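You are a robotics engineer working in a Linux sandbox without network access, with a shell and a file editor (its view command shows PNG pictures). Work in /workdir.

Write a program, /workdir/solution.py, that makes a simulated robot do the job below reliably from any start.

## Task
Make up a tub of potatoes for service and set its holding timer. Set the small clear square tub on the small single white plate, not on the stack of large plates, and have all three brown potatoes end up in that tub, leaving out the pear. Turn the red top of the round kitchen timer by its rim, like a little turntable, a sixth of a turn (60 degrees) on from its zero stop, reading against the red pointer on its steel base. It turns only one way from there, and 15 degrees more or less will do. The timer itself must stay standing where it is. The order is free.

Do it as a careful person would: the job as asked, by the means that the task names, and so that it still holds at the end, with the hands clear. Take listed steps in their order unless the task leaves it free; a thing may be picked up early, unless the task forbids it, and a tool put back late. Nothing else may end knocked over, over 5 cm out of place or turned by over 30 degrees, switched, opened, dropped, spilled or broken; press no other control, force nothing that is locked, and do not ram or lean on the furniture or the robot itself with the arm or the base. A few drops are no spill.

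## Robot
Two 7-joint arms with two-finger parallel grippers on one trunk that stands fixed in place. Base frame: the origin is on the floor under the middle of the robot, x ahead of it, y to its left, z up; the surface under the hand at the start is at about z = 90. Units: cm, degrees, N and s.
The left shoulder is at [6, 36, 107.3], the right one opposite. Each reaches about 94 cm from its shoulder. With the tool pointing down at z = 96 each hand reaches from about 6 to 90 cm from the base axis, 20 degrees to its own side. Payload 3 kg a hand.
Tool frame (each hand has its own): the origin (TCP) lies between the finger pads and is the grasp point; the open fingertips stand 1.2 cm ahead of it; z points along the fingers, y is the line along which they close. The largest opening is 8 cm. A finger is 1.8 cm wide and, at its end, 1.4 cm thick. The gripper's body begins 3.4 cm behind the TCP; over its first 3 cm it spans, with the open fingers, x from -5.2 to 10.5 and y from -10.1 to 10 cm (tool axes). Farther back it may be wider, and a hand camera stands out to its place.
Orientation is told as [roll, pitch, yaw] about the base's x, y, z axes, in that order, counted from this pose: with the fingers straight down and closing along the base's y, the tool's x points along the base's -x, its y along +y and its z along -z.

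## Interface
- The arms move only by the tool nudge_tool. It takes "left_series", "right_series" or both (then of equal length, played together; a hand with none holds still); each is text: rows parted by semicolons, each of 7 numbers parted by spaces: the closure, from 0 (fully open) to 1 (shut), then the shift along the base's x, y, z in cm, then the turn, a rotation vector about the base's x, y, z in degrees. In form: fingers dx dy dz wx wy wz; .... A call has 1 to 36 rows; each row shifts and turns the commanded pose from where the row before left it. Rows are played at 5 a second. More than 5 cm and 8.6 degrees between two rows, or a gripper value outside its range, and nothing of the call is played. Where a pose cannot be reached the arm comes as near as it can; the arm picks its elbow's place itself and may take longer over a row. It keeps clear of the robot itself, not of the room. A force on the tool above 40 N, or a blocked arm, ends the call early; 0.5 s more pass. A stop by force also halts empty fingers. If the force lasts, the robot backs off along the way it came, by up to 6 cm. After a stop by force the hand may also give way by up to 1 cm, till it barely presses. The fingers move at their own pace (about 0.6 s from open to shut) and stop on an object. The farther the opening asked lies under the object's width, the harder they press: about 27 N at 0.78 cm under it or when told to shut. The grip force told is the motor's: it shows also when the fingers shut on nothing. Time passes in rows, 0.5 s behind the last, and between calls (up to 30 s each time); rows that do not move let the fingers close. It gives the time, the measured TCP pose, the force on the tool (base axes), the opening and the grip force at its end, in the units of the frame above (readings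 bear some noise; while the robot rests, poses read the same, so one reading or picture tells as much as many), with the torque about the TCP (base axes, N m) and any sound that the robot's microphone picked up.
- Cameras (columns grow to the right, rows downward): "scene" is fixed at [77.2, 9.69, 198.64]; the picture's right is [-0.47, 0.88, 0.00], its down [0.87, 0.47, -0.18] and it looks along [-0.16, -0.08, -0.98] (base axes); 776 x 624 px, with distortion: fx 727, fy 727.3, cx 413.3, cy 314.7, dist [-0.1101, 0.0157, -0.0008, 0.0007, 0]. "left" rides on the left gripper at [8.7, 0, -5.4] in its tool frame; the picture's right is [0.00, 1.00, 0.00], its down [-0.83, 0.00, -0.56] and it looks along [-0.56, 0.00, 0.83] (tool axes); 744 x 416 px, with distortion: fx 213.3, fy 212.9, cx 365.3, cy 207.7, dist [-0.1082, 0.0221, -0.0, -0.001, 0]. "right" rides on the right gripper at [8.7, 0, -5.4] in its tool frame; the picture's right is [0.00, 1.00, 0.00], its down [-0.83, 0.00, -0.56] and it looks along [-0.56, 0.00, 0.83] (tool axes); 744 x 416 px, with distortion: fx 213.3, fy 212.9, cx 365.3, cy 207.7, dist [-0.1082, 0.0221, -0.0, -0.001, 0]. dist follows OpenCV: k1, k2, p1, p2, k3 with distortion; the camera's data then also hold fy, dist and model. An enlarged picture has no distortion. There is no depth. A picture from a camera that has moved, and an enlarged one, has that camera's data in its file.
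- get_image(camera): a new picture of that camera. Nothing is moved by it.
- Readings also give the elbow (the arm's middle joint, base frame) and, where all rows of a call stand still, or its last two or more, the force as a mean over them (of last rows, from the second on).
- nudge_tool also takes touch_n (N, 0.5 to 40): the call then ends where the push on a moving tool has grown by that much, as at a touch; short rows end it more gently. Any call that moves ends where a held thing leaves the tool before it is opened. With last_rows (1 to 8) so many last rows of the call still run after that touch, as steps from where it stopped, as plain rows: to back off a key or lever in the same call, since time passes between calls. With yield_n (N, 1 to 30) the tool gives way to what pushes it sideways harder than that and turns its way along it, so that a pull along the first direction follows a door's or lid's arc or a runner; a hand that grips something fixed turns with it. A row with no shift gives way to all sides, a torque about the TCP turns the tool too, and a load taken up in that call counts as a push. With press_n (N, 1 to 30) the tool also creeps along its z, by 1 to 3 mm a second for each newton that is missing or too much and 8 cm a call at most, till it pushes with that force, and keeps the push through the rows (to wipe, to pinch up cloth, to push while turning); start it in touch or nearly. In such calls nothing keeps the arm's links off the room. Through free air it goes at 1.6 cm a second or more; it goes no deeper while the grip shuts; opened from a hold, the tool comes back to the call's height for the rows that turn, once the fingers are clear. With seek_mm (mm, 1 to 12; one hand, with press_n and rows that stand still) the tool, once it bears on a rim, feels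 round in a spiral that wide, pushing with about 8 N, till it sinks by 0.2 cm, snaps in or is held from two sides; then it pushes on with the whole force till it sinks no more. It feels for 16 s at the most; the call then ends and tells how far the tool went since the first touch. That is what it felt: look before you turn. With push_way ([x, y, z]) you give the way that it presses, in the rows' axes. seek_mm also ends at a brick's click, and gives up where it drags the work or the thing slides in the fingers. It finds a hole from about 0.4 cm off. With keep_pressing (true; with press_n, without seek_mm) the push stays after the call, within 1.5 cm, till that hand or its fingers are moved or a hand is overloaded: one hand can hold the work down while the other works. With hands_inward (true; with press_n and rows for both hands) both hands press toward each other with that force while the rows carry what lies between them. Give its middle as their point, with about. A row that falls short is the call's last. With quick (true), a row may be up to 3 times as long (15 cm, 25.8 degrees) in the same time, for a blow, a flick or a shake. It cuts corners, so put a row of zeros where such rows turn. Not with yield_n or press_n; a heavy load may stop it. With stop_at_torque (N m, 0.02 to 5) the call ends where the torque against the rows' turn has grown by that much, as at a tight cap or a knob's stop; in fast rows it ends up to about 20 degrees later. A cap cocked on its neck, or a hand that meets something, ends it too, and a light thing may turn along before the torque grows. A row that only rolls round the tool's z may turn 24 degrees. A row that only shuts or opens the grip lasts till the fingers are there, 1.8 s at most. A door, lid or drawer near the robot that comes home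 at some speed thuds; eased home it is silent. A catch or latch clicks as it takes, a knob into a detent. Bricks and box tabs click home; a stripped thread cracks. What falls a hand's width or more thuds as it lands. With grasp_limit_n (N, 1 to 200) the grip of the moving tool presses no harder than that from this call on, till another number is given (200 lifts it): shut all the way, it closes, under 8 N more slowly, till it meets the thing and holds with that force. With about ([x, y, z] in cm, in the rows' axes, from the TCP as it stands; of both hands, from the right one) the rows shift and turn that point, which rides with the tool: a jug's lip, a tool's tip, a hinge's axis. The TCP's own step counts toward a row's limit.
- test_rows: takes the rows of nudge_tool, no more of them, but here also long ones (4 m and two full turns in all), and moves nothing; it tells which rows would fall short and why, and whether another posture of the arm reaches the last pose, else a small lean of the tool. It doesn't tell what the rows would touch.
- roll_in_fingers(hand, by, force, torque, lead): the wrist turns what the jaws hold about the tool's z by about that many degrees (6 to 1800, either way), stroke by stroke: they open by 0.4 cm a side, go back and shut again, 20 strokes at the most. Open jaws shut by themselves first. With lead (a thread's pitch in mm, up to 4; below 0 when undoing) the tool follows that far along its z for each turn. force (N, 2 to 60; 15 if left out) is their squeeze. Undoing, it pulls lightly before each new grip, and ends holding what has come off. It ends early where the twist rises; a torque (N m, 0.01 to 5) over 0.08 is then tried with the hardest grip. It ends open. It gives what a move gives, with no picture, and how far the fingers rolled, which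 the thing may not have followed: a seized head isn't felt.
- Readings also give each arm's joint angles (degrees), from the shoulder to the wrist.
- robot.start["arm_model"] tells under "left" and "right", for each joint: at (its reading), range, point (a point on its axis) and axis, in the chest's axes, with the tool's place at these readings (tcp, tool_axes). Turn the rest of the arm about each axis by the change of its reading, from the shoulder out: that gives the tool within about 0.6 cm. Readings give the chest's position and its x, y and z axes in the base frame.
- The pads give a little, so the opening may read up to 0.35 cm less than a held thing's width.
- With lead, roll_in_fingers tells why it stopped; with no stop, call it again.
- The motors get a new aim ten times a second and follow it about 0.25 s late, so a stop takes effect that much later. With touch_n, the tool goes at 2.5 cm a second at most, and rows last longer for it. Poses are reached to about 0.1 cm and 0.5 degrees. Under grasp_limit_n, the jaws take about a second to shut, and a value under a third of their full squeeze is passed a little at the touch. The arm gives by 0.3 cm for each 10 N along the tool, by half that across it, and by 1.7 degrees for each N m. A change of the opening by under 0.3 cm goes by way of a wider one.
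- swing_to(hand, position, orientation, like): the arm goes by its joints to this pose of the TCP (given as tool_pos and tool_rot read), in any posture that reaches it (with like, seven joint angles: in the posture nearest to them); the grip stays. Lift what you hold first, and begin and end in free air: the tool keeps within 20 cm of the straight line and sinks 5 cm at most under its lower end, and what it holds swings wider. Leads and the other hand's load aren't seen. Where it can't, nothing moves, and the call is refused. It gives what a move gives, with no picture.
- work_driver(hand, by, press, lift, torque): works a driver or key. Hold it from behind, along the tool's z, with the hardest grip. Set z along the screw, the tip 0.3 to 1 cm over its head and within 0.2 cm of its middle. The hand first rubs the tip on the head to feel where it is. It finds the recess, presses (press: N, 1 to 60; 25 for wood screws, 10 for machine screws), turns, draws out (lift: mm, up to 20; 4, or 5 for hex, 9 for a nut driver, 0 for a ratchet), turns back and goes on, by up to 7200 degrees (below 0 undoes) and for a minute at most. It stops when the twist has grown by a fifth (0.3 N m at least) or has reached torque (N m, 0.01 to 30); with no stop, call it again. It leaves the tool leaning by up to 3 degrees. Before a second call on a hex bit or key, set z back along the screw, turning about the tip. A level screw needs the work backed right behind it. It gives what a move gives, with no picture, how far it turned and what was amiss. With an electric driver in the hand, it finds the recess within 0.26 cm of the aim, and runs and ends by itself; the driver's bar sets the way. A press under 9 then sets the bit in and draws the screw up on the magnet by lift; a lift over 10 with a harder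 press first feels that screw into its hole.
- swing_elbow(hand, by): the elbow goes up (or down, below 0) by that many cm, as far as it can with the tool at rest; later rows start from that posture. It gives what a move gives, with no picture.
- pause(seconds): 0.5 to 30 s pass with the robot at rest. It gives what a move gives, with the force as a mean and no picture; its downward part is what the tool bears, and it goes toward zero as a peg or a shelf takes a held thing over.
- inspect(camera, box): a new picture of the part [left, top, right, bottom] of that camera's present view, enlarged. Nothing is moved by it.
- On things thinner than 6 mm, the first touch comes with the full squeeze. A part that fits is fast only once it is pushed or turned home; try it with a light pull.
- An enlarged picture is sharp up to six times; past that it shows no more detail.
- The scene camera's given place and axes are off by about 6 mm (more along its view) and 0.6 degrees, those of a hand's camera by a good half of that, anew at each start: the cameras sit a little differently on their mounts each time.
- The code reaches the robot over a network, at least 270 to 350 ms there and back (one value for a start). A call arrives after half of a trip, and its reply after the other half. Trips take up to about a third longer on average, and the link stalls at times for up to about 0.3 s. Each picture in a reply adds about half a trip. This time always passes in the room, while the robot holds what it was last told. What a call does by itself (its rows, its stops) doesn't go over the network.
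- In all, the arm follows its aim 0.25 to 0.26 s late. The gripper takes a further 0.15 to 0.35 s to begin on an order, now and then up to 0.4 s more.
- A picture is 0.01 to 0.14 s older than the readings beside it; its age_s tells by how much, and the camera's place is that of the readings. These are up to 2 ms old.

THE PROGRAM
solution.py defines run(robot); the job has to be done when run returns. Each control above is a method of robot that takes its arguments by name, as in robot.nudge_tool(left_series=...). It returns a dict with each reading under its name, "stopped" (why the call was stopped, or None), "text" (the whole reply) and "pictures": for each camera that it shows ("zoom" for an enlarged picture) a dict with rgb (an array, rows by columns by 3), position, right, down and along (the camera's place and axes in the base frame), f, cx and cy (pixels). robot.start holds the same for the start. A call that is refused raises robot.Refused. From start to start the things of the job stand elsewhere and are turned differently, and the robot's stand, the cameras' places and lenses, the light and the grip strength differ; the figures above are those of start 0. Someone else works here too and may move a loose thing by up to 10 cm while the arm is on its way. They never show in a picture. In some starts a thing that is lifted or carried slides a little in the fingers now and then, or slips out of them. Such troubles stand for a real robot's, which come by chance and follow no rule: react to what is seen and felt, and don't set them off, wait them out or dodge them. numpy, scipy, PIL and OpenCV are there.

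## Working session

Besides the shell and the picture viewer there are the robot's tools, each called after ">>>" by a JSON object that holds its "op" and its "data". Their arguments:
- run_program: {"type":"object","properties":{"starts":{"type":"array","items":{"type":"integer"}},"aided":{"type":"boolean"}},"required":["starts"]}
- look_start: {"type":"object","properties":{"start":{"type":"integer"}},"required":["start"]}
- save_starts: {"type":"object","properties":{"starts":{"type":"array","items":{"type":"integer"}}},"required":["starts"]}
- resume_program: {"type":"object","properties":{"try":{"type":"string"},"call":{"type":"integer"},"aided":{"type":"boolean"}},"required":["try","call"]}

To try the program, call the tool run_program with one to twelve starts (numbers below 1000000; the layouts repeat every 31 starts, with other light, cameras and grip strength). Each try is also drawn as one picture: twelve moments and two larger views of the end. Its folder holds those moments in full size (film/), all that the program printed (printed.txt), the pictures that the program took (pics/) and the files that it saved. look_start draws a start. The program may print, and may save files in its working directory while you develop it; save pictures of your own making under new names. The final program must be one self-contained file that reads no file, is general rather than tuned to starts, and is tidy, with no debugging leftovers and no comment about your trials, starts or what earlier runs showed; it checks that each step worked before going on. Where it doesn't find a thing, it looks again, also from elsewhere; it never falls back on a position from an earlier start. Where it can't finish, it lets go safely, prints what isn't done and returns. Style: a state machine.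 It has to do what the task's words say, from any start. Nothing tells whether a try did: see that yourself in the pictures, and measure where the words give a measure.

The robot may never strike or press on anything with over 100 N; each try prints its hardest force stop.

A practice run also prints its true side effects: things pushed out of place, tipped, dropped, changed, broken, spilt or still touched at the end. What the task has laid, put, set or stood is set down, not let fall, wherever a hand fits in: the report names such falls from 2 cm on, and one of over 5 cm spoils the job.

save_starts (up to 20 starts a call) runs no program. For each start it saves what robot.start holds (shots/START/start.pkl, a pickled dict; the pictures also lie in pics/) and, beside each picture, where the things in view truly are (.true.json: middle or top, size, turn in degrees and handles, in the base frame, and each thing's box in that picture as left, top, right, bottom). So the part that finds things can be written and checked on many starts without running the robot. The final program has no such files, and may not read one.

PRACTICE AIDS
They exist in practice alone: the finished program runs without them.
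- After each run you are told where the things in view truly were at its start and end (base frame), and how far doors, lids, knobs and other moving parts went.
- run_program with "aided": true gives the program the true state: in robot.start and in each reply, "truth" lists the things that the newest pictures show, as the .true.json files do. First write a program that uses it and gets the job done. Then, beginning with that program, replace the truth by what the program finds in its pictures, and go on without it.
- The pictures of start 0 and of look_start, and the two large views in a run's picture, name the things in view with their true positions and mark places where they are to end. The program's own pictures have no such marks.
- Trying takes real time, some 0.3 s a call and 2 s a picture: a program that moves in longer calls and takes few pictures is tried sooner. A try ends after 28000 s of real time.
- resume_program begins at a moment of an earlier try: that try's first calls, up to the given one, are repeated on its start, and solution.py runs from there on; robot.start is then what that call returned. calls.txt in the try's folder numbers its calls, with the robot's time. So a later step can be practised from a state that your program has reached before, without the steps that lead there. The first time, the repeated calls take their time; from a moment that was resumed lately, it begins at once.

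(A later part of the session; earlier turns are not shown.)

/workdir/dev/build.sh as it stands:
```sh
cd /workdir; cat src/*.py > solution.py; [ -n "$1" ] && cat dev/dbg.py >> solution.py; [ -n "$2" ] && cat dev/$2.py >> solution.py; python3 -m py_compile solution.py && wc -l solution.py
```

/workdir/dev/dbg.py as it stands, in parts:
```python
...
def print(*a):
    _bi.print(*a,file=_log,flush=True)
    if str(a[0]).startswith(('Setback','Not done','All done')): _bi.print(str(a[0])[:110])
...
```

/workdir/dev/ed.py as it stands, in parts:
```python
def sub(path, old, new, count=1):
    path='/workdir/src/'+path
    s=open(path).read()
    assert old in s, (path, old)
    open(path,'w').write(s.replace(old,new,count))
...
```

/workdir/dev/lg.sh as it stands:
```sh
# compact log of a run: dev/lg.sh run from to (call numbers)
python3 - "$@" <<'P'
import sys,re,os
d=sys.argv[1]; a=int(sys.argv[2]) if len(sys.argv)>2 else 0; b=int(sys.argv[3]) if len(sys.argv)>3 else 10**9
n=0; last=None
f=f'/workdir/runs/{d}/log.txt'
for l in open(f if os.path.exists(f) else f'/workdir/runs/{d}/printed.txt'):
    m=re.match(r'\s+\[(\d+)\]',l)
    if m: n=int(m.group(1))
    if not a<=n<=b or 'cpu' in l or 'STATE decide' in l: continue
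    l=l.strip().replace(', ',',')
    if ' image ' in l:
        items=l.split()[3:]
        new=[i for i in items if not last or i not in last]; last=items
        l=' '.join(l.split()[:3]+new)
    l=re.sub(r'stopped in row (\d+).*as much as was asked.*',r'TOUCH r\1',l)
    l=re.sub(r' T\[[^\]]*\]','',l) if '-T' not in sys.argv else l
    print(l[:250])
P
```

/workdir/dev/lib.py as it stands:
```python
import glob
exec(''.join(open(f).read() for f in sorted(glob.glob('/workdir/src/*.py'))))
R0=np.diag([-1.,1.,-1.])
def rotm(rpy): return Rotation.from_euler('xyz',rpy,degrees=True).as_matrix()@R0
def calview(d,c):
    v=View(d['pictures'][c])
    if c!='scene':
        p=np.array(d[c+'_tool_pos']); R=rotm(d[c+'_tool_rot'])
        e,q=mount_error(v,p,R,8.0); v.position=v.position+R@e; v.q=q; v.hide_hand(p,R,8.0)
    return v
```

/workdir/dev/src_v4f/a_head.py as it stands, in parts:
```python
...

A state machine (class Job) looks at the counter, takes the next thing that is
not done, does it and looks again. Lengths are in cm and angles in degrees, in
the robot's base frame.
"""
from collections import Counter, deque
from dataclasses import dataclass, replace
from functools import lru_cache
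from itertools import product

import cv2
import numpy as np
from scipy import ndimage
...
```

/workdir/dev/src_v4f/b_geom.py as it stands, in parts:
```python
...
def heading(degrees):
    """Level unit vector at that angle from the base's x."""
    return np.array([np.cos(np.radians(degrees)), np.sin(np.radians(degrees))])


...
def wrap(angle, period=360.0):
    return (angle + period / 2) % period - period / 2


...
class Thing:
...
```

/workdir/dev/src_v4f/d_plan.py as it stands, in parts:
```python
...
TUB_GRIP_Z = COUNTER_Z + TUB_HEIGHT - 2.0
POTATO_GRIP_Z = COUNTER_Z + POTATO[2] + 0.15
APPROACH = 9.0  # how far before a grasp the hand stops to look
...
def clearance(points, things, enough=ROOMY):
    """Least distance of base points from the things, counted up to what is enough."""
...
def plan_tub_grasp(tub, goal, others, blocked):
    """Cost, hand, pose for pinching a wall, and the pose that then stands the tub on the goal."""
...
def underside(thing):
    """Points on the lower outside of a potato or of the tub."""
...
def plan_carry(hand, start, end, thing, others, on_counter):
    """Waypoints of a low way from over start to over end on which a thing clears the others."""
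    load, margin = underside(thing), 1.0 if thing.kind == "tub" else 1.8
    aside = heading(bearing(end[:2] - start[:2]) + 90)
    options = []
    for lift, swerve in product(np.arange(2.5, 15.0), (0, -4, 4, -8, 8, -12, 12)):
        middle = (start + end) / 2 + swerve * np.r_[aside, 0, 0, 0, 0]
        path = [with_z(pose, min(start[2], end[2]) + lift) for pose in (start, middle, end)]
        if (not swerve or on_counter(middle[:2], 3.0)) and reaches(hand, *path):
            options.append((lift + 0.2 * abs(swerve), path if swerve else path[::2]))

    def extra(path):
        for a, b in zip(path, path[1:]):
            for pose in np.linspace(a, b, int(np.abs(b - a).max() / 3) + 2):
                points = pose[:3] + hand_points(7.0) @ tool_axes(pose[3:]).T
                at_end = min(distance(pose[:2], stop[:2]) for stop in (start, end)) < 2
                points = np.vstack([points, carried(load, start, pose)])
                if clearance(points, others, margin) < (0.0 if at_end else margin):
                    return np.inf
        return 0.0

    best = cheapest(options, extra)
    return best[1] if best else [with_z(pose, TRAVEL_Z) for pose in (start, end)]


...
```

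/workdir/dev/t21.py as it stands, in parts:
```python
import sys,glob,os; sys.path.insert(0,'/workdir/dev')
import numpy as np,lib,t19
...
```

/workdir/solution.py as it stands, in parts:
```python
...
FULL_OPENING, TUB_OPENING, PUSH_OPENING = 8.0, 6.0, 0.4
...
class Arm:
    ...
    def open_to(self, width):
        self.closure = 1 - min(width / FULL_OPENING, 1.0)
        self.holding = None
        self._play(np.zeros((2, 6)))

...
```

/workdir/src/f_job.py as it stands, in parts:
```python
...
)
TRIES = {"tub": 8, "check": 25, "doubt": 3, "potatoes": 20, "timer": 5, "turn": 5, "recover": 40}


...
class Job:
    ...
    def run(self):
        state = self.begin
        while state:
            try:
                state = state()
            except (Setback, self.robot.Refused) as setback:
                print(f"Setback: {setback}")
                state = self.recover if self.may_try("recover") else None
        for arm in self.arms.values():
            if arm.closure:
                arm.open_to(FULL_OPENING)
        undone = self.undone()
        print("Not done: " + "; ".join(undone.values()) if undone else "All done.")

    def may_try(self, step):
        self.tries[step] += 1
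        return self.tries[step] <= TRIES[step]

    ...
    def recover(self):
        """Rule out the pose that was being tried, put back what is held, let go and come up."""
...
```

```bash
cd /workdir; bash dev/ev.sh 024 | cut -c1-200; for r in 3341 3344 3347 3350; do echo == $r; grep STATE runs/024_start$r/log.txt | awk '{printf "%s ",$2}' | sed 's/decide //g' | cut -c1-200; echo; done; bash dev/lg.sh 024_start3347 5 25 | cut -c1-180; bash dev/lg.sh 024_start3341 5 40 | cut -c1-180
```

```text
== 024_start3341 timer 0.2 61.8 heaps 1:44 2:93 3:114
   [126] load_potato slide 6.3->6.1
   [186] decide All done.
== 024_start3342 timer 0.5 59.0 heaps 1:49 2:88 3:114
   [168] decide All done.
== 024_start3343 timer -1.0 62.5 heaps 1:50 2:91 3:114
   [151] decide All done.
== 024_start3344 timer 0.0 63.2 heaps 1:50 2:109 3:133
   [81] load_potato slide 6.34->6.13
   [123] load_potato slide 6.28->6.02
   [176] decide All done.
== 024_start3345 timer -0.2 59.8 heaps 1:47 2:86 3:126
   [152] decide All done.
== 024_start3346 timer -0.5 63.5 heaps 1:46 2:94 3:105
   [167] decide All done.
== 024_start3347 timer 0.0 59.8 heaps 1:50 2:94 3:110
   [13] place_tub slide 0.26->0.65
   [117] load_potato slide 6.45->6.2
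   [152] decide All done.
== 024_start3348 timer 0.0 64.8 heaps 1:50 2:90 3:120
   [171] decide All done.
== 024_start3349 timer 0.0 62.2 heaps 1:43 2:94 3:121
   [161] decide All done.
== 024_start3350 timer 0.0 61.5 heaps 1:45 2:93 3:116
   [175] decide All done.
== 3341
begin survey check_tub grasp_tub place_tub check_tub survey grasp_potato relay_potato survey grasp_potato load_potato check_tub survey grasp_potato relay_potato survey grasp_potato load_potato check_t

== 3344
begin survey check_tub grasp_tub place_tub check_tub survey grasp_potato relay_potato survey grasp_potato load_potato check_tub survey grasp_potato relay_potato survey grasp_potato load_potato check_t

== 3347
begin survey check_tub grasp_tub place_tub check_tub survey grasp_potato relay_potato survey grasp_potato load_potato check_tub survey grasp_potato relay_potato survey grasp_potato load_potato check_t

== 3350
begin survey check_tub grasp_tub place_tub check_tub survey grasp_potato relay_potato survey grasp_potato load_potato check_tub survey grasp_potato relay_potato survey grasp_potato load_potato check_t

[5] t10.9 l [54.09,40.08,117.99] [-0.1,0.0,-0.1] F[0.2,0.3,0.3] w8.01 q-2,-14,-3
[6] t13.8 r [72.39,-5.03,109.15] [0.0,0.0,-0.1] F[0.1,-0.9,-0.8] w8.03 q19,36,10
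[7] image right
STATE grasp_tub | loaded 0 heap 0 | plate(69.1,-26.0,0,q0.81) tub(68.7,-5.1,-88,q0.79) timer(56.9,16.5,151,q0.96) pear(64.4,36.6,-141,q0.67) bowl(100.1,-19.1,0,q0.63) potato(65.5,2
[8] t16.4 r [72.39,-5.04,109.15] [0.0,0.0,-0.1] F[0.1,-0.2,0.4] w6.0 q19,36,10
[9] t18.1 r [68.95,-13.12,107.98] [5.1,-0.1,2.6] F[1.0,-0.7,1.2] w6.0 q10,21,11
[10] t19.8 r [69.0,-13.15,107.0] [4.9,0.0,2.6] F[-0.3,-0.7,-0.2] w6.0 q10,21,11 {'touch_n': 4.0}
[11] t25.0 r [69.02,-12.32,97.91] [4.9,0.0,2.6] F[1.0,0.8,-0.9] w6.0 q11,26,10 {'touch_n': 4.0}
[12] t26.9 r [69.01,-12.33,97.92] [4.6,-0.1,2.6] F[-0.6,-0.1,0.1] w0.26 q11,26,10 {'grasp_limit_n': 200}
STATE place_tub | loaded 0 heap 0 | plate(69.1,-26.0,0,q0.81) tub(68.7,-5.1,-88,q0.79) timer(56.9,16.5,151,q0.96) pear(64.4,36.6,-141,q0.67) bowl(100.1,-19.1,0,q0.63) potato(65.5,2
[13] t31.6 r [69.11,-33.27,101.38] [5.5,-0.1,0.1] F[0.0,0.0,0.5] w0.65 q-3,17,5
[14] image right
[15] t34.0 r [69.15,-33.33,100.87] [5.7,-0.2,0.1] F[0.3,-0.6,0.2] w0.64 q-3,18,5 {'touch_n': 3.0} TOUCH r4
[16] t35.6 r [69.17,-33.25,100.84] [5.3,0.1,0.1] F[0.7,0.2,-0.7] w1.62 q-3,18,5
[17] t37.5 r [69.19,-33.2,98.92] [5.3,0.1,0.1] F[0.1,-0.3,0.5] w1.62 q-3,19,5 {'touch_n': 5.0}
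[18] t39.2 r [69.19,-33.2,98.94] [5.3,0.0,0.1] F[0.1,0.4,0.3] w5.97 q-3,19,5
[19] t41.1 r [69.21,-33.73,103.88] [5.3,0.1,0.0] F[0.3,-0.4,0.6] w5.97 q-3,16,4
[20] t42.5 r [69.09,-33.59,107.94] [5.3,0.0,0.1] F[0.6,-0.1,0.3] w5.97 q-3,14,4
[21] t44.0 r [69.1,-33.58,107.93] [5.3,0.1,0.1] F[0.1,-1.4,0.1] w7.94 q-3,14,4
STATE check_tub | loaded 0 heap 0 | plate(69.1,-26.0,0,q0.81) tub(69.1,-26.0,-90,q1.00) timer(56.9,16.5,151,q0.96) pear(64.4,36.6,-141,q0.67) bowl(100.1,-19.1,0,q0.63) potato(65.5,
[22] t46.0 r [74.08,-25.79,108.19] [-0.8,15.2,-0.1] F[0.5,-0.1,0.2] w7.94 q5,40,5
[23] image right
STATE survey | loaded 0 heap 0 | plate(69.1,-26.0,0,q0.81) tub(69.4,-26.2,89,q0.82)
[24] t50.1 r [56.97,-19.7,120.07] [-0.8,0.2,-0.4] F[-0.1,-0.2,0.4] w7.94 q8,-5,9
[25] t52.5 l [57.06,21.96,119.96] [0.1,0.0,0.0] F[0.7,0.6,-0.2] w8.01 q6,-6,9
[5] t13.3 l [53.97,40.12,117.97] [-0.1,0.0,-0.1] F[0.4,-0.9,0.5] w7.98 q-0,-14,-4
[6] t16.2 r [71.42,-0.39,109.15] [-0.1,0.0,-0.1] F[-0.5,-0.2,-0.4] w7.98 q26,40,4
[7] image right
STATE grasp_tub | loaded 0 heap 0 | plate(69.0,-21.1,0,q0.80) tub(68.1,-0.4,1,q0.75) timer(60.3,20.6,98,q0.96) pear(64.6,41.5,49,q0.56) bowl(98.4,-13.8,0,q0.57) potato(62.7,29.8,17
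[8] t18.8 r [71.42,-0.4,109.12] [0.0,0.0,-0.1] F[-0.8,-0.9,-0.1] w5.99 q26,40,4
[9] t20.4 r [68.15,-7.68,108.0] [5.0,0.2,1.2] F[-0.8,-0.4,-0.7] w5.99 q19,23,5
[10] t22.1 r [68.27,-7.75,106.97] [5.0,0.2,1.2] F[-0.1,0.4,0.3] w5.99 q19,23,5 {'touch_n': 4.0}
[11] t27.1 r [68.26,-6.92,97.91] [5.0,0.2,1.2] F[-0.3,0.5,0.0] w5.99 q20,28,5 {'touch_n': 4.0}
[12] t29.0 r [68.27,-6.96,97.93] [4.5,0.2,1.1] F[-0.9,-1.4,0.1] w0.28 q20,28,5 {'grasp_limit_n': 200}
STATE place_tub | loaded 0 heap 0 | plate(69.0,-21.1,0,q0.80) tub(68.1,-0.4,1,q0.75) timer(60.3,20.6,98,q0.96) pear(64.6,41.5,49,q0.56) bowl(98.4,-13.8,0,q0.57) potato(62.7,29.8,17
[13] t33.7 r [68.91,-27.7,101.46] [4.9,-0.1,0.0] F[0.6,0.7,-3.3] w0.28 q6,18,0
[14] image right
[15] t36.8 r [68.94,-27.63,99.17] [5.0,0.0,0.0] F[-0.2,-0.5,-2.9] w0.28 q6,19,0 {'touch_n': 3.0} TOUCH r8
[16] t38.6 r [68.97,-27.63,99.2] [4.7,0.1,-0.1] F[-0.1,-0.7,0.2] w5.95 q6,19,0
[17] t40.5 r [68.87,-28.04,104.21] [4.7,0.1,-0.1] F[-1.0,-0.4,0.1] w5.95 q6,16,0
[18] t41.9 r [69.02,-28.07,108.08] [4.7,0.1,-0.1] F[-0.1,0.6,-0.4] w5.95 q6,14,0
[19] t43.6 r [69.03,-28.05,108.07] [4.7,0.1,-0.1] F[0.2,-0.3,0.1] w7.96 q6,15,0
STATE check_tub | loaded 0 heap 0 | plate(69.0,-21.1,0,q0.80) tub(69.0,-21.1,-0,q1.00) timer(60.3,20.6,98,q0.96) pear(64.6,41.5,49,q0.56) bowl(98.4,-13.8,0,q0.57) potato(62.7,29.8,
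[20] t45.2 r [73.91,-21.12,108.18] [0.0,14.8,-0.1] F[0.4,0.3,0.4] w7.96 q11,42,1
[21] image right
STATE survey | loaded 0 heap 0 | plate(69.0,-21.1,0,q0.80) tub(68.6,-21.4,-0,q0.79)
[22] t49.2 r [57.06,-20.03,119.97] [-0.2,0.1,0.0] F[-0.8,-0.5,-0.4] w7.96 q14,-5,3
[23] t51.7 l [57.0,22.08,119.97] [0.1,0.0,0.0] F[-0.2,-0.5,0.2] w7.98 q7,-6,7
[24] image left
[25] image right
STATE grasp_potato | loaded 0 heap 0 | plate(69.0,-21.1,0,q0.80) tub(68.6,-21.4,-0,q0.79) timer(60.3,20.6,-179,q0.98) pear(64.6,41.5,49,q0.56) bowl(98.4,-13.8,0,q0.57) potato(62.7,
[26] t59.6 r [53.99,-40.11,117.98] [-0.1,0.2,0.0] F[0.0,0.3,-0.1] w7.96 q5,-14,-8
[27] t62.6 l [73.93,16.37,107.98] [8.0,-0.2,66.2] F[0.5,0.5,-0.2] w7.98 q14,37,4
[28] t66.3 l [73.91,16.38,101.77] [8.0,-0.2,66.1] F[-0.3,0.2,0.6] w7.98 q14,37,4 {'touch_n': 4.0}
[29] image left
[30] t72.2 l [73.2,16.88,92.77] [8.1,-0.2,70.8] F[-0.5,-0.7,0.4] w7.98 q14,40,3 {'touch_n': 4.0}
[31] t74.4 l [73.19,16.88,92.8] [8.1,-0.2,70.7] F[-1.3,0.2,0.0] w6.56 q14,40,3 {'grasp_limit_n': 200}
STATE relay_potato | loaded 0 heap 0 | plate(69.0,-21.1,0,q0.80) tub(68.6,-21.4,-0,q0.79) timer(60.7,20.7,139,q0.92) pear(64.6,41.5,49,q0.56) bowl(98.4,-13.8,0,q0.57) potato(73.2,1
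[32] t80.0 l [66.05,10.11,95.25] [8.1,0.0,-14.8] F[-0.4,-0.4,-1.5] w6.56 q12,27,15
[33] t82.4 l [66.02,10.03,92.79] [8.1,0.0,-14.8] F[-0.3,-0.1,-0.5] w6.56 q12,29,14 {'touch_n': 2.5} TOUCH r7
[34] t84.0 l [66.02,10.03,92.79] [8.1,0.0,-15.3] F[0.1,0.2,-0.2] w7.96 q12,29,14
[35] t85.9 l [65.81,9.24,98.74] [8.1,-0.1,-15.3] F[0.4,-0.5,0.6] w7.96 q12,25,16
STATE survey | loaded 0 heap 0 | plate(69.0,-21.1,0,q0.80) tub(68.6,-21.4,-0,q0.79)
[36] t87.7 l [65.75,9.23,108.02] [8.1,-0.1,-15.3] F[0.3,-0.5,0.5] w7.96 q13,20,16
[37] t90.2 l [57.02,22.03,119.95] [0.0,-0.1,-0.3] F[-0.2,-0.1,-1.2] w7.96 q4,-6,11
[38] t92.6 r [57.01,-20.11,120.0] [-0.2,0.2,0.0] F[0.0,0.4,-0.2] w7.96 q13,-5,4
[39] image left
[40] image right
STATE grasp_potato | loaded 0 heap 0 | plate(69.0,-21.1,0,q0.80) tub(68.6,-21.4,-0,q0.79) timer(60.3,20.7,153,q0.99) pear(64.5,41.5,48,q0.59) bowl(98.4,-13.8,0,q0.57) potato(62.7,2
```

```bash
cd /workdir && python3 - <<'E'
import sys; sys.path.insert(0,'/workdir/dev')
from ed import *
sub('d_plan.py','''    load, margin = underside(thing), 1.0 if thing.kind == "tub" else 1.8
''','''    load, margin = underside(thing), 1.8
    if thing.kind == "tub":
        load, margin = np.vstack([load, load - (0, 0, TUB_SINK)]), 1.0
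''')
sub('d_plan.py','''POTATO_GRIP_Z =''','''TUB_SINK = 1.2  # how far the tub may slide down in the fingers
POTATO_GRIP_Z =''')
E
cat dev/data.py; ls shots/0 shots/0/pics; grep -h "STATE grasp_tub" runs/0{10,12,14,17,2}*/log.txt runs/010*/printed.txt 2>/dev/null | wc -l
for f in runs/0*/log.txt runs/010*/printed.txt; do n=$(grep -c "STATE grasp_tub" $f); if [ $n -gt 1 ] && ! echo $f | grep -q -e 014 -e 017; then echo $f; grep "STATE grasp_tub" $f | grep -o " tub([^)]*)" | tr '\n' ' '; echo; fi; done
```

```text
import pickle, json, numpy as np
def load(s):
    d=pickle.load(open(f'/workdir/shots/{s}/start.pkl','rb'))
    th={}
    for c in ['scene','left','right']:
        for t in json.load(open(f'/workdir/shots/{s}/pics/000_{c}.true.json'))['things']:
            th[(t['name'],tuple(t['centre']))]=t
    return d,list(th.values())
shots/0:
pics
start.pkl

shots/0/pics:
000_left.json
000_left.png
000_left.true.json
000_right.json
000_right.png
000_right.true.json
000_scene.json
000_scene.png
000_scene.true.json
80
runs/012_start3115/log.txt
 tub(67.1,-3.3,-84,q0.88)  tub(61.9,-4.1,-85,q0.95) 
runs/012_start3125/log.txt
 tub(63.5,-3.9,-18,q0.89)  tub(65.6,-26.1,-1,q0.55) 
runs/015_start3205/log.txt
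 tub(63.8,-18.6,4,q0.64)  tub(63.8,-18.4,4,q0.65)  tub(63.8,-18.4,4,q0.66)  tub(63.8,-18.4,4,q0.65)  tub(63.8,-18.4,4,q0.65)  tub(63.8,-18.4,4,q0.65)  tub(63.9,-18.2,4,q0.66) 
runs/018_start3305/log.txt
 tub(65.1,-0.1,5,q0.77)  tub(69.5,-19.7,43,q0.70) 
runs/020_start3318/log.txt
 tub(61.2,0.7,87,q0.71)  tub(68.5,1.6,-88,q0.73) 
runs/022_start3341/log.txt
 tub(68.1,-0.4,1,q0.75)  tub(73.3,-3.4,1,q0.88) 
runs/010_start3103/printed.txt
 tub(71.2,-7.0,-0,q0.96)  tub(74.6,0.7,-1,q0.77) 
runs/010_start3116/printed.txt
 tub(75.8,-7.2,0,q0.92)  tub(67.0,-4.7,-1,q0.77) 
```

```bash
cd /workdir && cat > dev/t23.py <<'E'
"""can the tub still be taken after it has been moved?"""
import sys; sys.path.insert(0,'/workdir/dev')
from lib import *
import data
rng=np.random.default_rng(1); res=Counter(); bad=[]
for s in range(31):
    d,th=data.load(s)
    g=lambda n:[t for t in th if t['name']==n]
    if not g('side plate') or not g('clear tub'): print(s,'missing'); continue
    P=np.array(g('side plate')[0]['centre'][:2]); plate=Thing('plate',P,0,91.9)
    others=[plate,Thing('timer',np.array(g('dial')[0]['centre'][:2]),0,96.3)]
    others+=[Thing('potato',np.array(t['centre'][:2]),t['yaw'],95.3) for t in g('potato')]
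    nominal=np.round((P-4)/5)*5+4
    others.append(Thing('bowl',nominal+(30,7),0,105))
    t0=g('clear tub')[0]
    for k in range(40):
        xy=np.array(t0['centre'][:2])+rng.uniform(5,10)*heading(rng.uniform(0,360))
        tub=Thing('tub',xy,wrap(t0['yaw'],180),100)
        if clearance(underside(tub),others,3)<0.2 or xy[0]<nominal[0]-12: continue
        p=plan_tub_grasp(tub,P,others,[])
        res[bool(p)]+=1
        if not p: bad.append((s,P.round(0),xy.round(1),round(tub.yaw)))
print(res)
for b in bad: print(*b)
E
python3 dev/t23.py
```

```text
Counter({True: 487, False: 1})
28 [ 74. -21.] [80.4  4.4] 0
```

```bash
cd /workdir && bash dev/build.sh dbg
```

```text
1496 solution.py
```

>>> {"op": "run_program", "data": {"starts": [3351,3352,3353,3354,3355,3356,3357,3358,3359,3360]}}

```text
start 3351: the program ran to its end; ended at 381 s after 167 calls; force stops 0; side effects: none; picture: runs/025_start3351/film.png
truly, at the start (base frame, cm): clear tub middle [71.0, -7.0, 95.0], turned 180.0 degrees; side plate middle [69.0, -26.0, 91.0], turned 180.0 degrees; potato middle [75.4, 14.2, 92.6], turned 12.0 degrees; potato middle [65.1, 25.2, 92.6], turned 179.0 degrees; potato middle [77.0, 27.0, 92.6], turned 180.0 degrees; dial middle [59.5, 7.9, 94.8], turned to 0.0 degrees (shut 0.0, open 355.0); pear middle [65.0, 37.0, 94.9], turned 180.0 degrees; kitchen timer middle [59.5, 7.9, 91.7], turned 166.0 degrees
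truly, at the end (base frame, cm): clear tub middle [68.9, -26.0, 96.2], turned -179.0 degrees; side plate middle [68.9, -26.0, 91.0], turned -179.0 degrees; potato middle [70.7, -27.8, 94.2], turned 53.0 degrees; potato middle [69.3, -27.1, 98.7], turned -120.0 degrees; potato middle [66.1, -24.0, 94.5], turned -128.0 degrees; dial middle [59.3, 7.7, 94.8], turned to 59.3 degrees (shut 0.0, open 355.0); pear middle [65.0, 37.0, 94.9], turned 180.0 degrees; kitchen timer middle [59.3, 7.7, 91.7], turned 162.0 degrees
truly, parts that move: dial turns from 0 (shut) to 355 (open) degrees: 0 at the start, 0 to 61.6 on the way, 59.3 at the end; left clean ware counter sliding door slides from 0 (shut) to 590 (open) mm: 0 at the start, 0 to 0 on the way, 0 at the end
All done.

start 3352: the program ran to its end; ended at 415 s after 178 calls; force stops 0; side effects: none; picture: runs/025_start3352/film.png
truly, at the start (base frame, cm): clear tub middle [66.0, -7.0, 95.0], turned 180.0 degrees; side plate middle [64.0, -26.0, 91.0], turned 180.0 degrees; potato middle [71.4, 12.9, 92.6], turned -63.0 degrees; potato middle [61.0, 25.5, 92.6], turned -179.0 degrees; potato middle [72.0, 27.0, 92.6], turned 180.0 degrees; dial middle [58.9, 8.8, 94.8], turned to 0.0 degrees (shut 0.0, open 355.0); pear middle [60.0, 37.0, 94.9], turned 180.0 degrees; kitchen timer middle [58.9, 8.8, 91.7], turned 59.0 degrees
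truly, at the end (base frame, cm): clear tub middle [63.8, -26.1, 96.2], turned 179.0 degrees; side plate middle [64.1, -26.1, 91.0], turned 179.0 degrees; potato middle [65.7, -28.0, 94.2], turned 47.0 degrees; potato middle [63.3, -28.3, 98.6], turned -124.0 degrees; potato middle [61.0, -24.0, 94.6], turned -132.0 degrees; dial middle [58.9, 8.8, 94.8], turned to 61.2 degrees (shut 0.0, open 355.0); pear middle [60.0, 37.0, 94.9], turned 180.0 degrees; kitchen timer middle [58.9, 8.8, 91.7], turned 57.0 degrees; washing up bowl middle [94.0, -19.0, 97.5], turned -90.0 degrees
truly, parts that move: dial turns from 0 (shut) to 355 (open) degrees: 0 at the start, 0 to 63.9 on the way, 61.2 at the end; left clean ware counter sliding door slides from 0 (shut) to 590 (open) mm: 0 at the start, 0 to 0 on the way, 0 at the end
All done.

start 3353: the program ran to its end; ended at 399 s after 173 calls; force stops 0; side effects: none; picture: runs/025_start3353/film.png
truly, at the start (base frame, cm): clear tub middle [61.8, 2.3, 95.0], turned -169.0 degrees; side plate middle [69.0, -21.0, 91.0], turned -180.0 degrees; potato middle [77.5, 12.1, 92.6], turned -91.0 degrees; potato middle [63.7, 28.0, 92.6], turned -144.0 degrees; potato middle [77.0, 32.0, 92.6], turned -180.0 degrees; dial middle [61.6, 17.1, 94.8], turned to 0.0 degrees (shut 0.0, open 355.0); pear middle [65.0, 42.0, 94.9], turned 180.0 degrees; kitchen timer middle [61.6, 17.1, 91.7], turned 97.0 degrees
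truly, at the end (base frame, cm): clear tub middle [68.8, -21.4, 96.2], turned 180.0 degrees; side plate middle [69.0, -21.0, 91.0], turned 180.0 degrees; potato middle [66.5, -23.1, 94.3], turned -44.0 degrees; potato middle [71.1, -18.6, 94.6], turned 167.0 degrees; potato middle [68.7, -21.7, 98.7], turned 139.0 degrees; dial middle [61.5, 17.1, 94.8], turned to 63.2 degrees (shut 0.0, open 355.0); kitchen timer middle [61.5, 17.1, 91.7], turned 96.0 degrees; pear middle [65.0, 42.0, 94.9], turned 180.0 degrees; drying cloth middle [73.9, -48.1, 90.3]
truly, parts that move: dial turns from 0 (shut) to 355 (open) degrees: 0 at the start, 0 to 65.5 on the way, 63.2 at the end; left clean ware counter sliding door slides from 0 (shut) to 590 (open) mm: 0 at the start, 0 to 0 on the way, 0 at the end
All done.

start 3354: the program ran to its end; ended at 408 s after 170 calls; force stops 0; side effects: none; picture: runs/025_start3354/film.png
truly, at the start (base frame, cm): clear tub middle [76.0, -7.0, 95.0], turned 180.0 degrees; side plate middle [74.0, -26.0, 91.0], turned 180.0 degrees; potato middle [81.2, 14.0, 92.6], turned -1.0 degrees; potato middle [67.4, 24.5, 92.6], turned 87.0 degrees; potato middle [82.0, 27.0, 92.6], turned 180.0 degrees; dial middle [68.7, 9.9, 94.8], turned to 0.0 degrees (shut 0.0, open 355.0); pear middle [70.0, 37.0, 94.9], turned 180.0 degrees; kitchen timer middle [68.7, 9.9, 91.7], turned 161.0 degrees
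truly, at the end (base frame, cm): clear tub middle [73.9, -26.1, 96.2], turned 179.0 degrees; side plate middle [74.0, -26.1, 91.0], turned 179.0 degrees; potato middle [75.9, -24.2, 94.2], turned -31.0 degrees; potato middle [74.1, -25.4, 99.0], turned -36.0 degrees; potato middle [72.4, -28.8, 94.6], turned 147.0 degrees; dial middle [68.6, 9.7, 94.8], turned to 60.2 degrees (shut 0.0, open 355.0); pear middle [70.0, 37.0, 94.9], turned 180.0 degrees; kitchen timer middle [68.6, 9.7, 91.7], turned 158.0 degrees
truly, parts that move: dial turns from 0 (shut) to 355 (open) degrees: 0 at the start, 0 to 62.5 on the way, 60.2 at the end; left clean ware counter sliding door slides from 0 (shut) to 590 (open) mm: 0 at the start, 0 to 0 on the way, 0 at the end
All done.

start 3355: the program ran to its end; ended at 406 s after 159 calls; force stops 0; side effects: none; picture: runs/025_start3355/film.png
truly, at the start (base frame, cm): clear tub middle [71.0, -2.0, 95.0], turned 180.0 degrees; side plate middle [69.0, -21.0, 91.0], turned 180.0 degrees; potato middle [75.3, 15.2, 92.6], turned -83.0 degrees; potato middle [61.8, 28.7, 92.6], turned -97.0 degrees; potato middle [77.0, 32.0, 92.6], turned 180.0 degrees; dial middle [64.4, 12.5, 94.8], turned to 0.0 degrees (shut 0.0, open 355.0); pear middle [65.0, 42.0, 94.9], turned 180.0 degrees; kitchen timer middle [64.4, 12.5, 91.7], turned 40.0 degrees
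truly, at the end (base frame, cm): clear tub middle [68.9, -21.4, 96.2], turned 178.0 degrees; side plate middle [68.9, -21.0, 91.0], turned 179.0 degrees; potato middle [66.5, -23.0, 94.2], turned -40.0 degrees; potato middle [71.3, -19.3, 94.5], turned 152.0 degrees; potato middle [68.8, -22.0, 98.9], turned 129.0 degrees; dial middle [64.4, 12.5, 94.8], turned to 57.7 degrees (shut 0.0, open 355.0); kitchen timer middle [64.4, 12.5, 91.7], turned 35.0 degrees; pear middle [65.0, 42.0, 94.9], turned 180.0 degrees; drying cloth middle [73.9, -48.1, 90.3]
truly, parts that move: dial turns from 0 (shut) to 355 (open) degrees: 0 at the start, 0 to 60.6 on the way, 57.7 at the end; left clean ware counter sliding door slides from 0 (shut) to 590 (open) mm: 0 at the start, 0 to 0 on the way, 0 at the end
All done.

start 3356: the program ran to its end; ended at 406 s after 168 calls; force stops 0; side effects: none; picture: runs/025_start3356/film.png
truly, at the start (base frame, cm): clear tub middle [71.0, -2.0, 95.0], turned -180.0 degrees; side plate middle [69.0, -21.0, 91.0], turned -180.0 degrees; potato middle [75.7, 17.8, 92.6], turned 83.0 degrees; potato middle [65.7, 30.2, 92.6], turned 117.0 degrees; potato middle [77.0, 32.0, 92.6], turned -180.0 degrees; dial middle [60.3, 18.9, 94.8], turned to 0.0 degrees (shut 0.0, open 355.0); kitchen timer middle [60.3, 18.9, 91.7], turned 151.0 degrees; pear middle [65.0, 42.0, 94.9], turned 180.0 degrees
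truly, at the end (base frame, cm): clear tub middle [69.0, -21.6, 96.2], turned 176.0 degrees; side plate middle [68.8, -21.2, 91.0], turned 179.0 degrees; potato middle [66.3, -23.1, 94.2], turned -45.0 degrees; potato middle [68.8, -22.1, 98.9], turned -44.0 degrees; potato middle [72.0, -20.1, 94.5], turned 119.0 degrees; dial middle [60.2, 18.8, 94.8], turned to 61.6 degrees (shut 0.0, open 355.0); kitchen timer middle [60.2, 18.8, 91.7], turned 149.0 degrees; pear middle [65.0, 42.0, 94.9], turned 180.0 degrees; drying cloth middle [73.9, -48.1, 90.3]
truly, parts that move: dial turns from 0 (shut) to 355 (open) degrees: 0 at the start, 0 to 64 on the way, 61.6 at the end; left clean ware counter sliding door slides from 0 (shut) to 590 (open) mm: 0 at the start, 0 to 0 on the way, 0 at the end
All done.

start 3357: the program ran to its end; ended at 405 s after 173 calls; force stops 0; side effects: none; picture: runs/025_start3357/film.png
truly, at the start (base frame, cm): clear tub middle [71.0, -2.0, 95.0], turned 180.0 degrees; side plate middle [69.0, -21.0, 91.0], turned 180.0 degrees; potato middle [75.5, 16.4, 92.6], turned 173.0 degrees; potato middle [63.0, 30.0, 92.6], turned 180.0 degrees; potato middle [77.0, 32.0, 92.6], turned 180.0 degrees; dial middle [58.9, 17.5, 94.8], turned to 0.0 degrees (shut 0.0, open 355.0); pear middle [65.0, 42.0, 94.9], turned 180.0 degrees; kitchen timer middle [58.9, 17.5, 91.7], turned 121.0 degrees
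truly, at the end (base frame, cm): clear tub middle [68.9, -21.0, 96.2], turned -180.0 degrees; side plate middle [69.0, -21.0, 91.0], turned 180.0 degrees; potato middle [71.3, -22.5, 94.2], turned -122.0 degrees; potato middle [66.8, -23.3, 99.4], turned 142.0 degrees; potato middle [66.6, -18.8, 94.6], turned -136.0 degrees; dial middle [58.7, 17.4, 94.8], turned to 62.1 degrees (shut 0.0, open 355.0); kitchen timer middle [58.7, 17.4, 91.7], turned 120.0 degrees; pear middle [65.0, 42.0, 94.9], turned 180.0 degrees; drying cloth middle [73.9, -48.1, 90.3]
truly, parts that move: dial turns from 0 (shut) to 355 (open) degrees: 0 at the start, 0 to 64.4 on the way, 62.1 at the end; left clean ware counter sliding door slides from 0 (shut) to 590 (open) mm: 0 at the start, 0 to 0 on the way, 0 at the end
All done.

start 3358: the program ran to its end; ended at 397 s after 167 calls; force stops 0; side effects: none; picture: runs/025_start3358/film.png
truly, at the start (base frame, cm): clear tub middle [71.0, -7.0, 95.0], turned 180.0 degrees; side plate middle [69.0, -26.0, 91.0], turned 180.0 degrees; potato middle [79.0, 13.0, 92.6], turned 180.0 degrees; potato middle [60.3, 24.0, 92.6], turned 15.0 degrees; potato middle [77.0, 27.0, 92.6], turned 180.0 degrees; dial middle [68.5, 7.9, 94.8], turned to 0.0 degrees (shut 0.0, open 355.0); pear middle [65.0, 37.0, 94.9], turned 180.0 degrees; kitchen timer middle [68.5, 7.9, 91.7], turned -43.0 degrees
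truly, at the end (base frame, cm): clear tub middle [68.9, -26.7, 96.2], turned 176.0 degrees; side plate middle [68.9, -26.1, 91.0], turned -180.0 degrees; potato middle [66.9, -28.5, 94.3], turned 139.0 degrees; potato middle [71.6, -24.4, 94.3], turned -38.0 degrees; potato middle [71.4, -29.5, 97.8], turned 146.0 degrees; dial middle [68.5, 7.8, 94.8], turned to 60.1 degrees (shut 0.0, open 355.0); pear middle [65.0, 37.0, 94.9], turned 180.0 degrees; kitchen timer middle [68.5, 7.8, 91.7], turned -46.0 degrees
truly, parts that move: dial turns from 0 (shut) to 355 (open) degrees: 0 at the start, 0 to 62.1 on the way, 60.1 at the end; left clean ware counter sliding door slides from 0 (shut) to 590 (open) mm: 0 at the start, 0 to 0 on the way, 0 at the end
Setback: the hand met something on its way down
All done.

start 3359: the program ran to its end; ended at 360 s after 153 calls; force stops 0; side effects: none; picture: runs/025_start3359/film.png
truly, at the start (base frame, cm): clear tub middle [66.0, -7.0, 95.0], turned 180.0 degrees; side plate middle [64.0, -26.0, 91.0], turned 180.0 degrees; potato middle [71.4, 13.0, 92.6], turned 23.0 degrees; potato middle [59.8, 24.7, 92.6], turned 73.0 degrees; potato middle [72.0, 27.0, 92.6], turned 180.0 degrees; dial middle [57.2, 9.0, 94.8], turned to 0.0 degrees (shut 0.0, open 355.0); pear middle [60.0, 37.0, 94.9], turned 180.0 degrees; kitchen timer middle [57.2, 9.0, 91.7], turned 15.0 degrees
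truly, at the end (base frame, cm): clear tub middle [64.3, -26.2, 96.2], turned -178.0 degrees; side plate middle [64.0, -26.1, 91.0], turned -179.0 degrees; potato middle [66.4, -28.1, 94.3], turned 52.0 degrees; potato middle [61.4, -24.4, 94.1], turned 53.0 degrees; potato middle [64.9, -25.6, 98.6], turned -118.0 degrees; dial middle [57.2, 9.0, 94.8], turned to 63.4 degrees (shut 0.0, open 355.0); pear middle [60.0, 37.0, 94.9], turned 180.0 degrees; kitchen timer middle [57.2, 9.0, 91.7], turned 15.0 degrees; washing up bowl middle [94.0, -19.0, 97.5], turned -90.0 degrees
truly, parts that move: dial turns from 0 (shut) to 355 (open) degrees: 0 at the start, 0 to 65.6 on the way, 63.4 at the end; left clean ware counter sliding door slides from 0 (shut) to 590 (open) mm: 0 at the start, 0 to 0 on the way, 0 at the end
All done.

start 3360: the program ran to its end; ended at 396 s after 168 calls; force stops 0; side effects: none; picture: runs/025_start3360/film.png
truly, at the start (base frame, cm): clear tub middle [66.0, -2.0, 95.0], turned 180.0 degrees; side plate middle [64.0, -21.0, 91.0], turned 180.0 degrees; potato middle [68.8, 22.6, 92.6], turned -1.0 degrees; potato middle [58.0, 30.0, 92.6], turned 180.0 degrees; potato middle [71.8, 33.3, 92.6], turned -99.0 degrees; dial middle [61.9, 11.3, 94.8], turned to 0.0 degrees (shut 0.0, open 355.0); pear middle [60.0, 42.0, 94.9], turned 180.0 degrees
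truly, at the end (base frame, cm): clear tub middle [64.1, -21.2, 96.2], turned 178.0 degrees; side plate middle [64.0, -21.1, 91.0], turned -179.0 degrees; potato middle [66.9, -19.0, 94.7], turned -48.0 degrees; potato middle [62.9, -20.8, 99.1], turned 137.0 degrees; potato middle [62.3, -22.8, 94.2], turned 127.0 degrees; dial middle [61.8, 11.1, 94.8], turned to 61.1 degrees (shut 0.0, open 355.0); kitchen timer middle [61.8, 11.1, 91.7], turned 164.0 degrees; pear middle [60.0, 42.0, 94.9], turned 180.0 degrees; drying cloth middle [68.9, -48.1, 90.3]; washing up bowl middle [94.0, -14.0, 97.5], turned -90.0 degrees
truly, parts that move: dial turns from 0 (shut) to 355 (open) degrees: 0 at the start, 0 to 63.3 on the way, 61.1 at the end; left clean ware counter sliding door slides from 0 (shut) to 590 (open) mm: 0 at the start, 0 to 0 on the way, 0 at the end
All done.
```

```bash
cd /workdir; bash dev/ev.sh 025 | cut -c1-200 | grep -v "All done"; grep "STATE grasp_tub" runs/025_start3358/log.txt | grep -o " tub([^)]*)"; grep -h -A1 "STATE place_tub" runs/025_*/log.txt | grep -v -e STATE -e "^--" | cut -c1-90
```

```text
== 025_start3351 timer 0.2 60.2 heaps 1:46 2:96 3:109
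== 025_start3352 timer 0.0 62.5 heaps 1:52 2:91 3:106
== 025_start3353 timer 0.0 64.2 heaps 1:44 2:86 3:108
   [51] load_potato slide 6.52->6.27
== 025_start3354 timer -0.2 61.0 heaps 1:51 2:90 3:113
   [167] swing
== 025_start3355 timer -0.2 58.8 heaps 1:50 2:85 3:105
   [156] swing
== 025_start3356 timer -0.2 62.8 heaps 1:50 2:91 3:111
   [165] swing
== 025_start3357 timer 0.2 63.2 heaps 1:50 2:88 3:123
   [101] relay_potato slide 6.47->6.08
== 025_start3358 timer -0.2 60.8 heaps 1:43 2:87 3:133
   [12] grasp_tub Setback: the hand met something on its way down
== 025_start3359 timer -0.2 63.8 heaps 1:48 2:99 3:107
== 025_start3360 timer 0.0 61.8 heaps 1:46 2:86 3:104
   [101] relay_potato slide 5.97->5.73
 tub(71.2,-6.9,-1,q0.75)
 tub(65.8,-2.5,1,q0.75)
   [13] t32.2 r [68.98, -32.76, 102.34] [5.0, 0.0, -0.3] F[-1.3, 1.0, -3.7] T[-0.2, 0.0, -
   [14] t34.8 r [63.77, -32.9, 102.43] [5.1, 0.2, 0.1] F[0.5, -0.4, -3.1] T[-0.23, 0.0, 0.
   [14] t35.0 r [68.71, -27.55, 102.36] [5.0, -0.1, -0.1] F[0.0, 0.9, -3.0] T[-0.2, -0.01,
   [13] t34.7 r [73.64, -32.79, 102.41] [4.7, 0.1, 0.1] F[0.1, 0.3, -3.8] T[-0.22, 0.02, 0
   [13] t35.0 r [68.99, -27.78, 102.58] [5.0, 0.1, -0.4] F[-0.1, -0.1, -3.4] T[-0.23, 0.01
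   [13] t34.3 r [68.57, -27.85, 102.37] [5.0, 0.2, -0.4] F[0.0, 0.0, -3.4] T[-0.22, -0.03,
   [13] t32.8 r [69.14, -27.66, 102.45] [5.1, 0.0, 0.2] F[-0.5, 0.0, -3.6] T[-0.2, -0.03, 
   [28] t62.0 r [69.05, -32.81, 102.45] [4.9, 0.0, -0.1] F[-0.6, 0.5, -1.7] T[-0.18, 0.0, 
   [14] t33.6 r [64.11, -32.85, 102.47] [5.1, 0.1, 0.0] F[0.1, 0.5, -3.4] T[-0.18, 0.0, -0
   [14] t34.8 r [64.03, -27.44, 102.36] [5.1, -0.1, 0.1] F[-1.5, -0.1, -2.4] T[-0.25, 0.0,
```

```bash
cd /workdir && python3 - <<'E'
import sys; sys.path.insert(0,'/workdir/dev')
from ed import *
J='f_job.py'
sub(J,'''TRIES = {"tub": 8, "check": 25, "doubt": 3, "potatoes": 20, "timer": 5, "turn": 5, "recover": 40}''',
'''TRIES = {"tub": 8, "check": 25, "doubt": 3, "potatoes": 20, "timer": 5, "turn": 5,
         "recover": 5, "restart": 40}''')
sub(J,'''            if arm.closure:
                arm.open_to(FULL_OPENING)
        return self.survey

    def put_back''','''            if arm.closure:
                arm.open_to(FULL_OPENING)
        self.tries["recover"] = 0
        return self.survey if self.may_try("restart") else None

    def put_back''')
sub('a_head.py','''A state machine (class Job) looks at the counter, takes the next thing that is
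not done, does it and looks again. Lengths are in cm and angles in degrees, in
the robot's base frame.
''','''A state machine (class Job) looks at the counter, takes the next thing that is
not done, does it and looks again:

    begin -> survey -> decide -> check_tub -> grasp_tub -> place_tub -> check_tub
                              -> grasp_potato -> relay_potato, load_potato or push_potato
                              -> read_scale <-> turn_timer

Each branch leads back to survey, and a step that goes wrong leads there by way
of recover. The timer comes last because it runs back. Lengths are in cm and
angles in degrees, in the robot's base frame.
''')
E
bash dev/build.sh && cp -r src dev/src_v4h && cp solution.py dev/solution_v4h.py; awk 'length>100' solution.py; grep -nE "open\(|pickle|truth|import os|sleep|\.save|imwrite|start [0-9]|trial|debug|TODO" solution.py; grep -n "print(" solution.py; grep -n "#" solution.py | cut -c1-130
```

```text
1466 solution.py
536:def footprint(thing):
619:        radius = np.hypot(*footprint(thing)[:2])
734:        layers = [(footprint(thing), share, POTATO[2] + drop)
1039:                print(f"Setback: {setback}")
1045:        print("Not done: " + "; ".join(undone.values()) if undone else "All done.")
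1142:                print(f"The {arm.hand} camera is used as given.")
1164:        self.footprints += [thing.xy + 0.7 * turned(outline(footprint(thing), 2.0)[0], thing.yaw)
1428:                print(f"The timer reads {reading:.1f} degrees.")
26:WORK_AREA = (42.0, 98.0, -52.0, 56.0)  # x from, x to, y from, y to
27:MOVED = 2.5  # a thing seen farther than this from its known place has been moved
31:TUB_OUTER, TUB_INNER = (8.8, 8.1, 3.4), (7.25, 6.58, 2.1)  # half sides, corner radius
34:TUB_SEAT = 1.0  # how much higher the tub stands on the plate
36:POTATO = (4.55, 3.25, 2.65)  # half axes
40:TIMER_RATE = 0.1  # degrees a second that it runs back
41:TIMER_LEAD = 2.0  # what it runs back during the last checks
42:TIMER_GIVE = 4.0  # what a turn loses in the fingers and at the base
45:# ---------------------------------------------------------------- geometry
104:    slope: tuple = (0.0, 0.0)  # how its top rises along x and y
107:# ------------------------------------------------------------------ vision
221:FINGER_EDGES = (  # ends in tool axes (y from the pad's face), and whether dark turns light there
314:ROUNDED = {  # height of the middle, vertical half axis, level half axes, height of the top
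405:TUB_FAINT, TUB_SEEN, TUB_SURE = 0.4, 0.54, 0.6  # qualities of a match
457:DIAL_ANGLES = np.arange(-58, 58, 0.25)  # the timer's side unrolled: columns, from the camera's side
458:DIAL_HEIGHTS = np.arange(6.0, 1.6, -0.025)  # and rows
508:# ---------------------------------------------------------------- planning
509:# A pose is the array x, y, z, roll, pitch, yaw of a hand's TCP.
516:BODY_BACK = 3.4  # from the TCP to the gripper's body
520:TUB_SINK = 1.2  # how far the tub may slide down in the fingers
522:APPROACH = 9.0  # how far before a grasp the hand stops to look
523:ROOMY = 1.2  # room round the hand that is enough
524:PUSH = 8.0  # how far a hemmed-in potato is pushed
526:SOLIDS = {  # level rounded rectangle, depth of the middle under the top, half height, rounding
841:# -------------------------------------------------------------------- arms
992:# ----------------------------------------------------------- state machine
995:LOOKOUTS = (  # x, y, z of the left hand and of the right hand
1022:        self.potatoes = []  # outside the tub
1024:        self.tub_checked = None  # the tub as last seen from straight above, if untouched since
1028:        self.legible = False  # whether the timer's scale has ever been read
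1029:        self.attempt, self.blocked = None, []  # hand and pose being tried, and those that failed
1051:    # What is known
1137:    # Looking and deciding
1217:    # The tub
1291:    # The potatoes
1398:    # The timer
```

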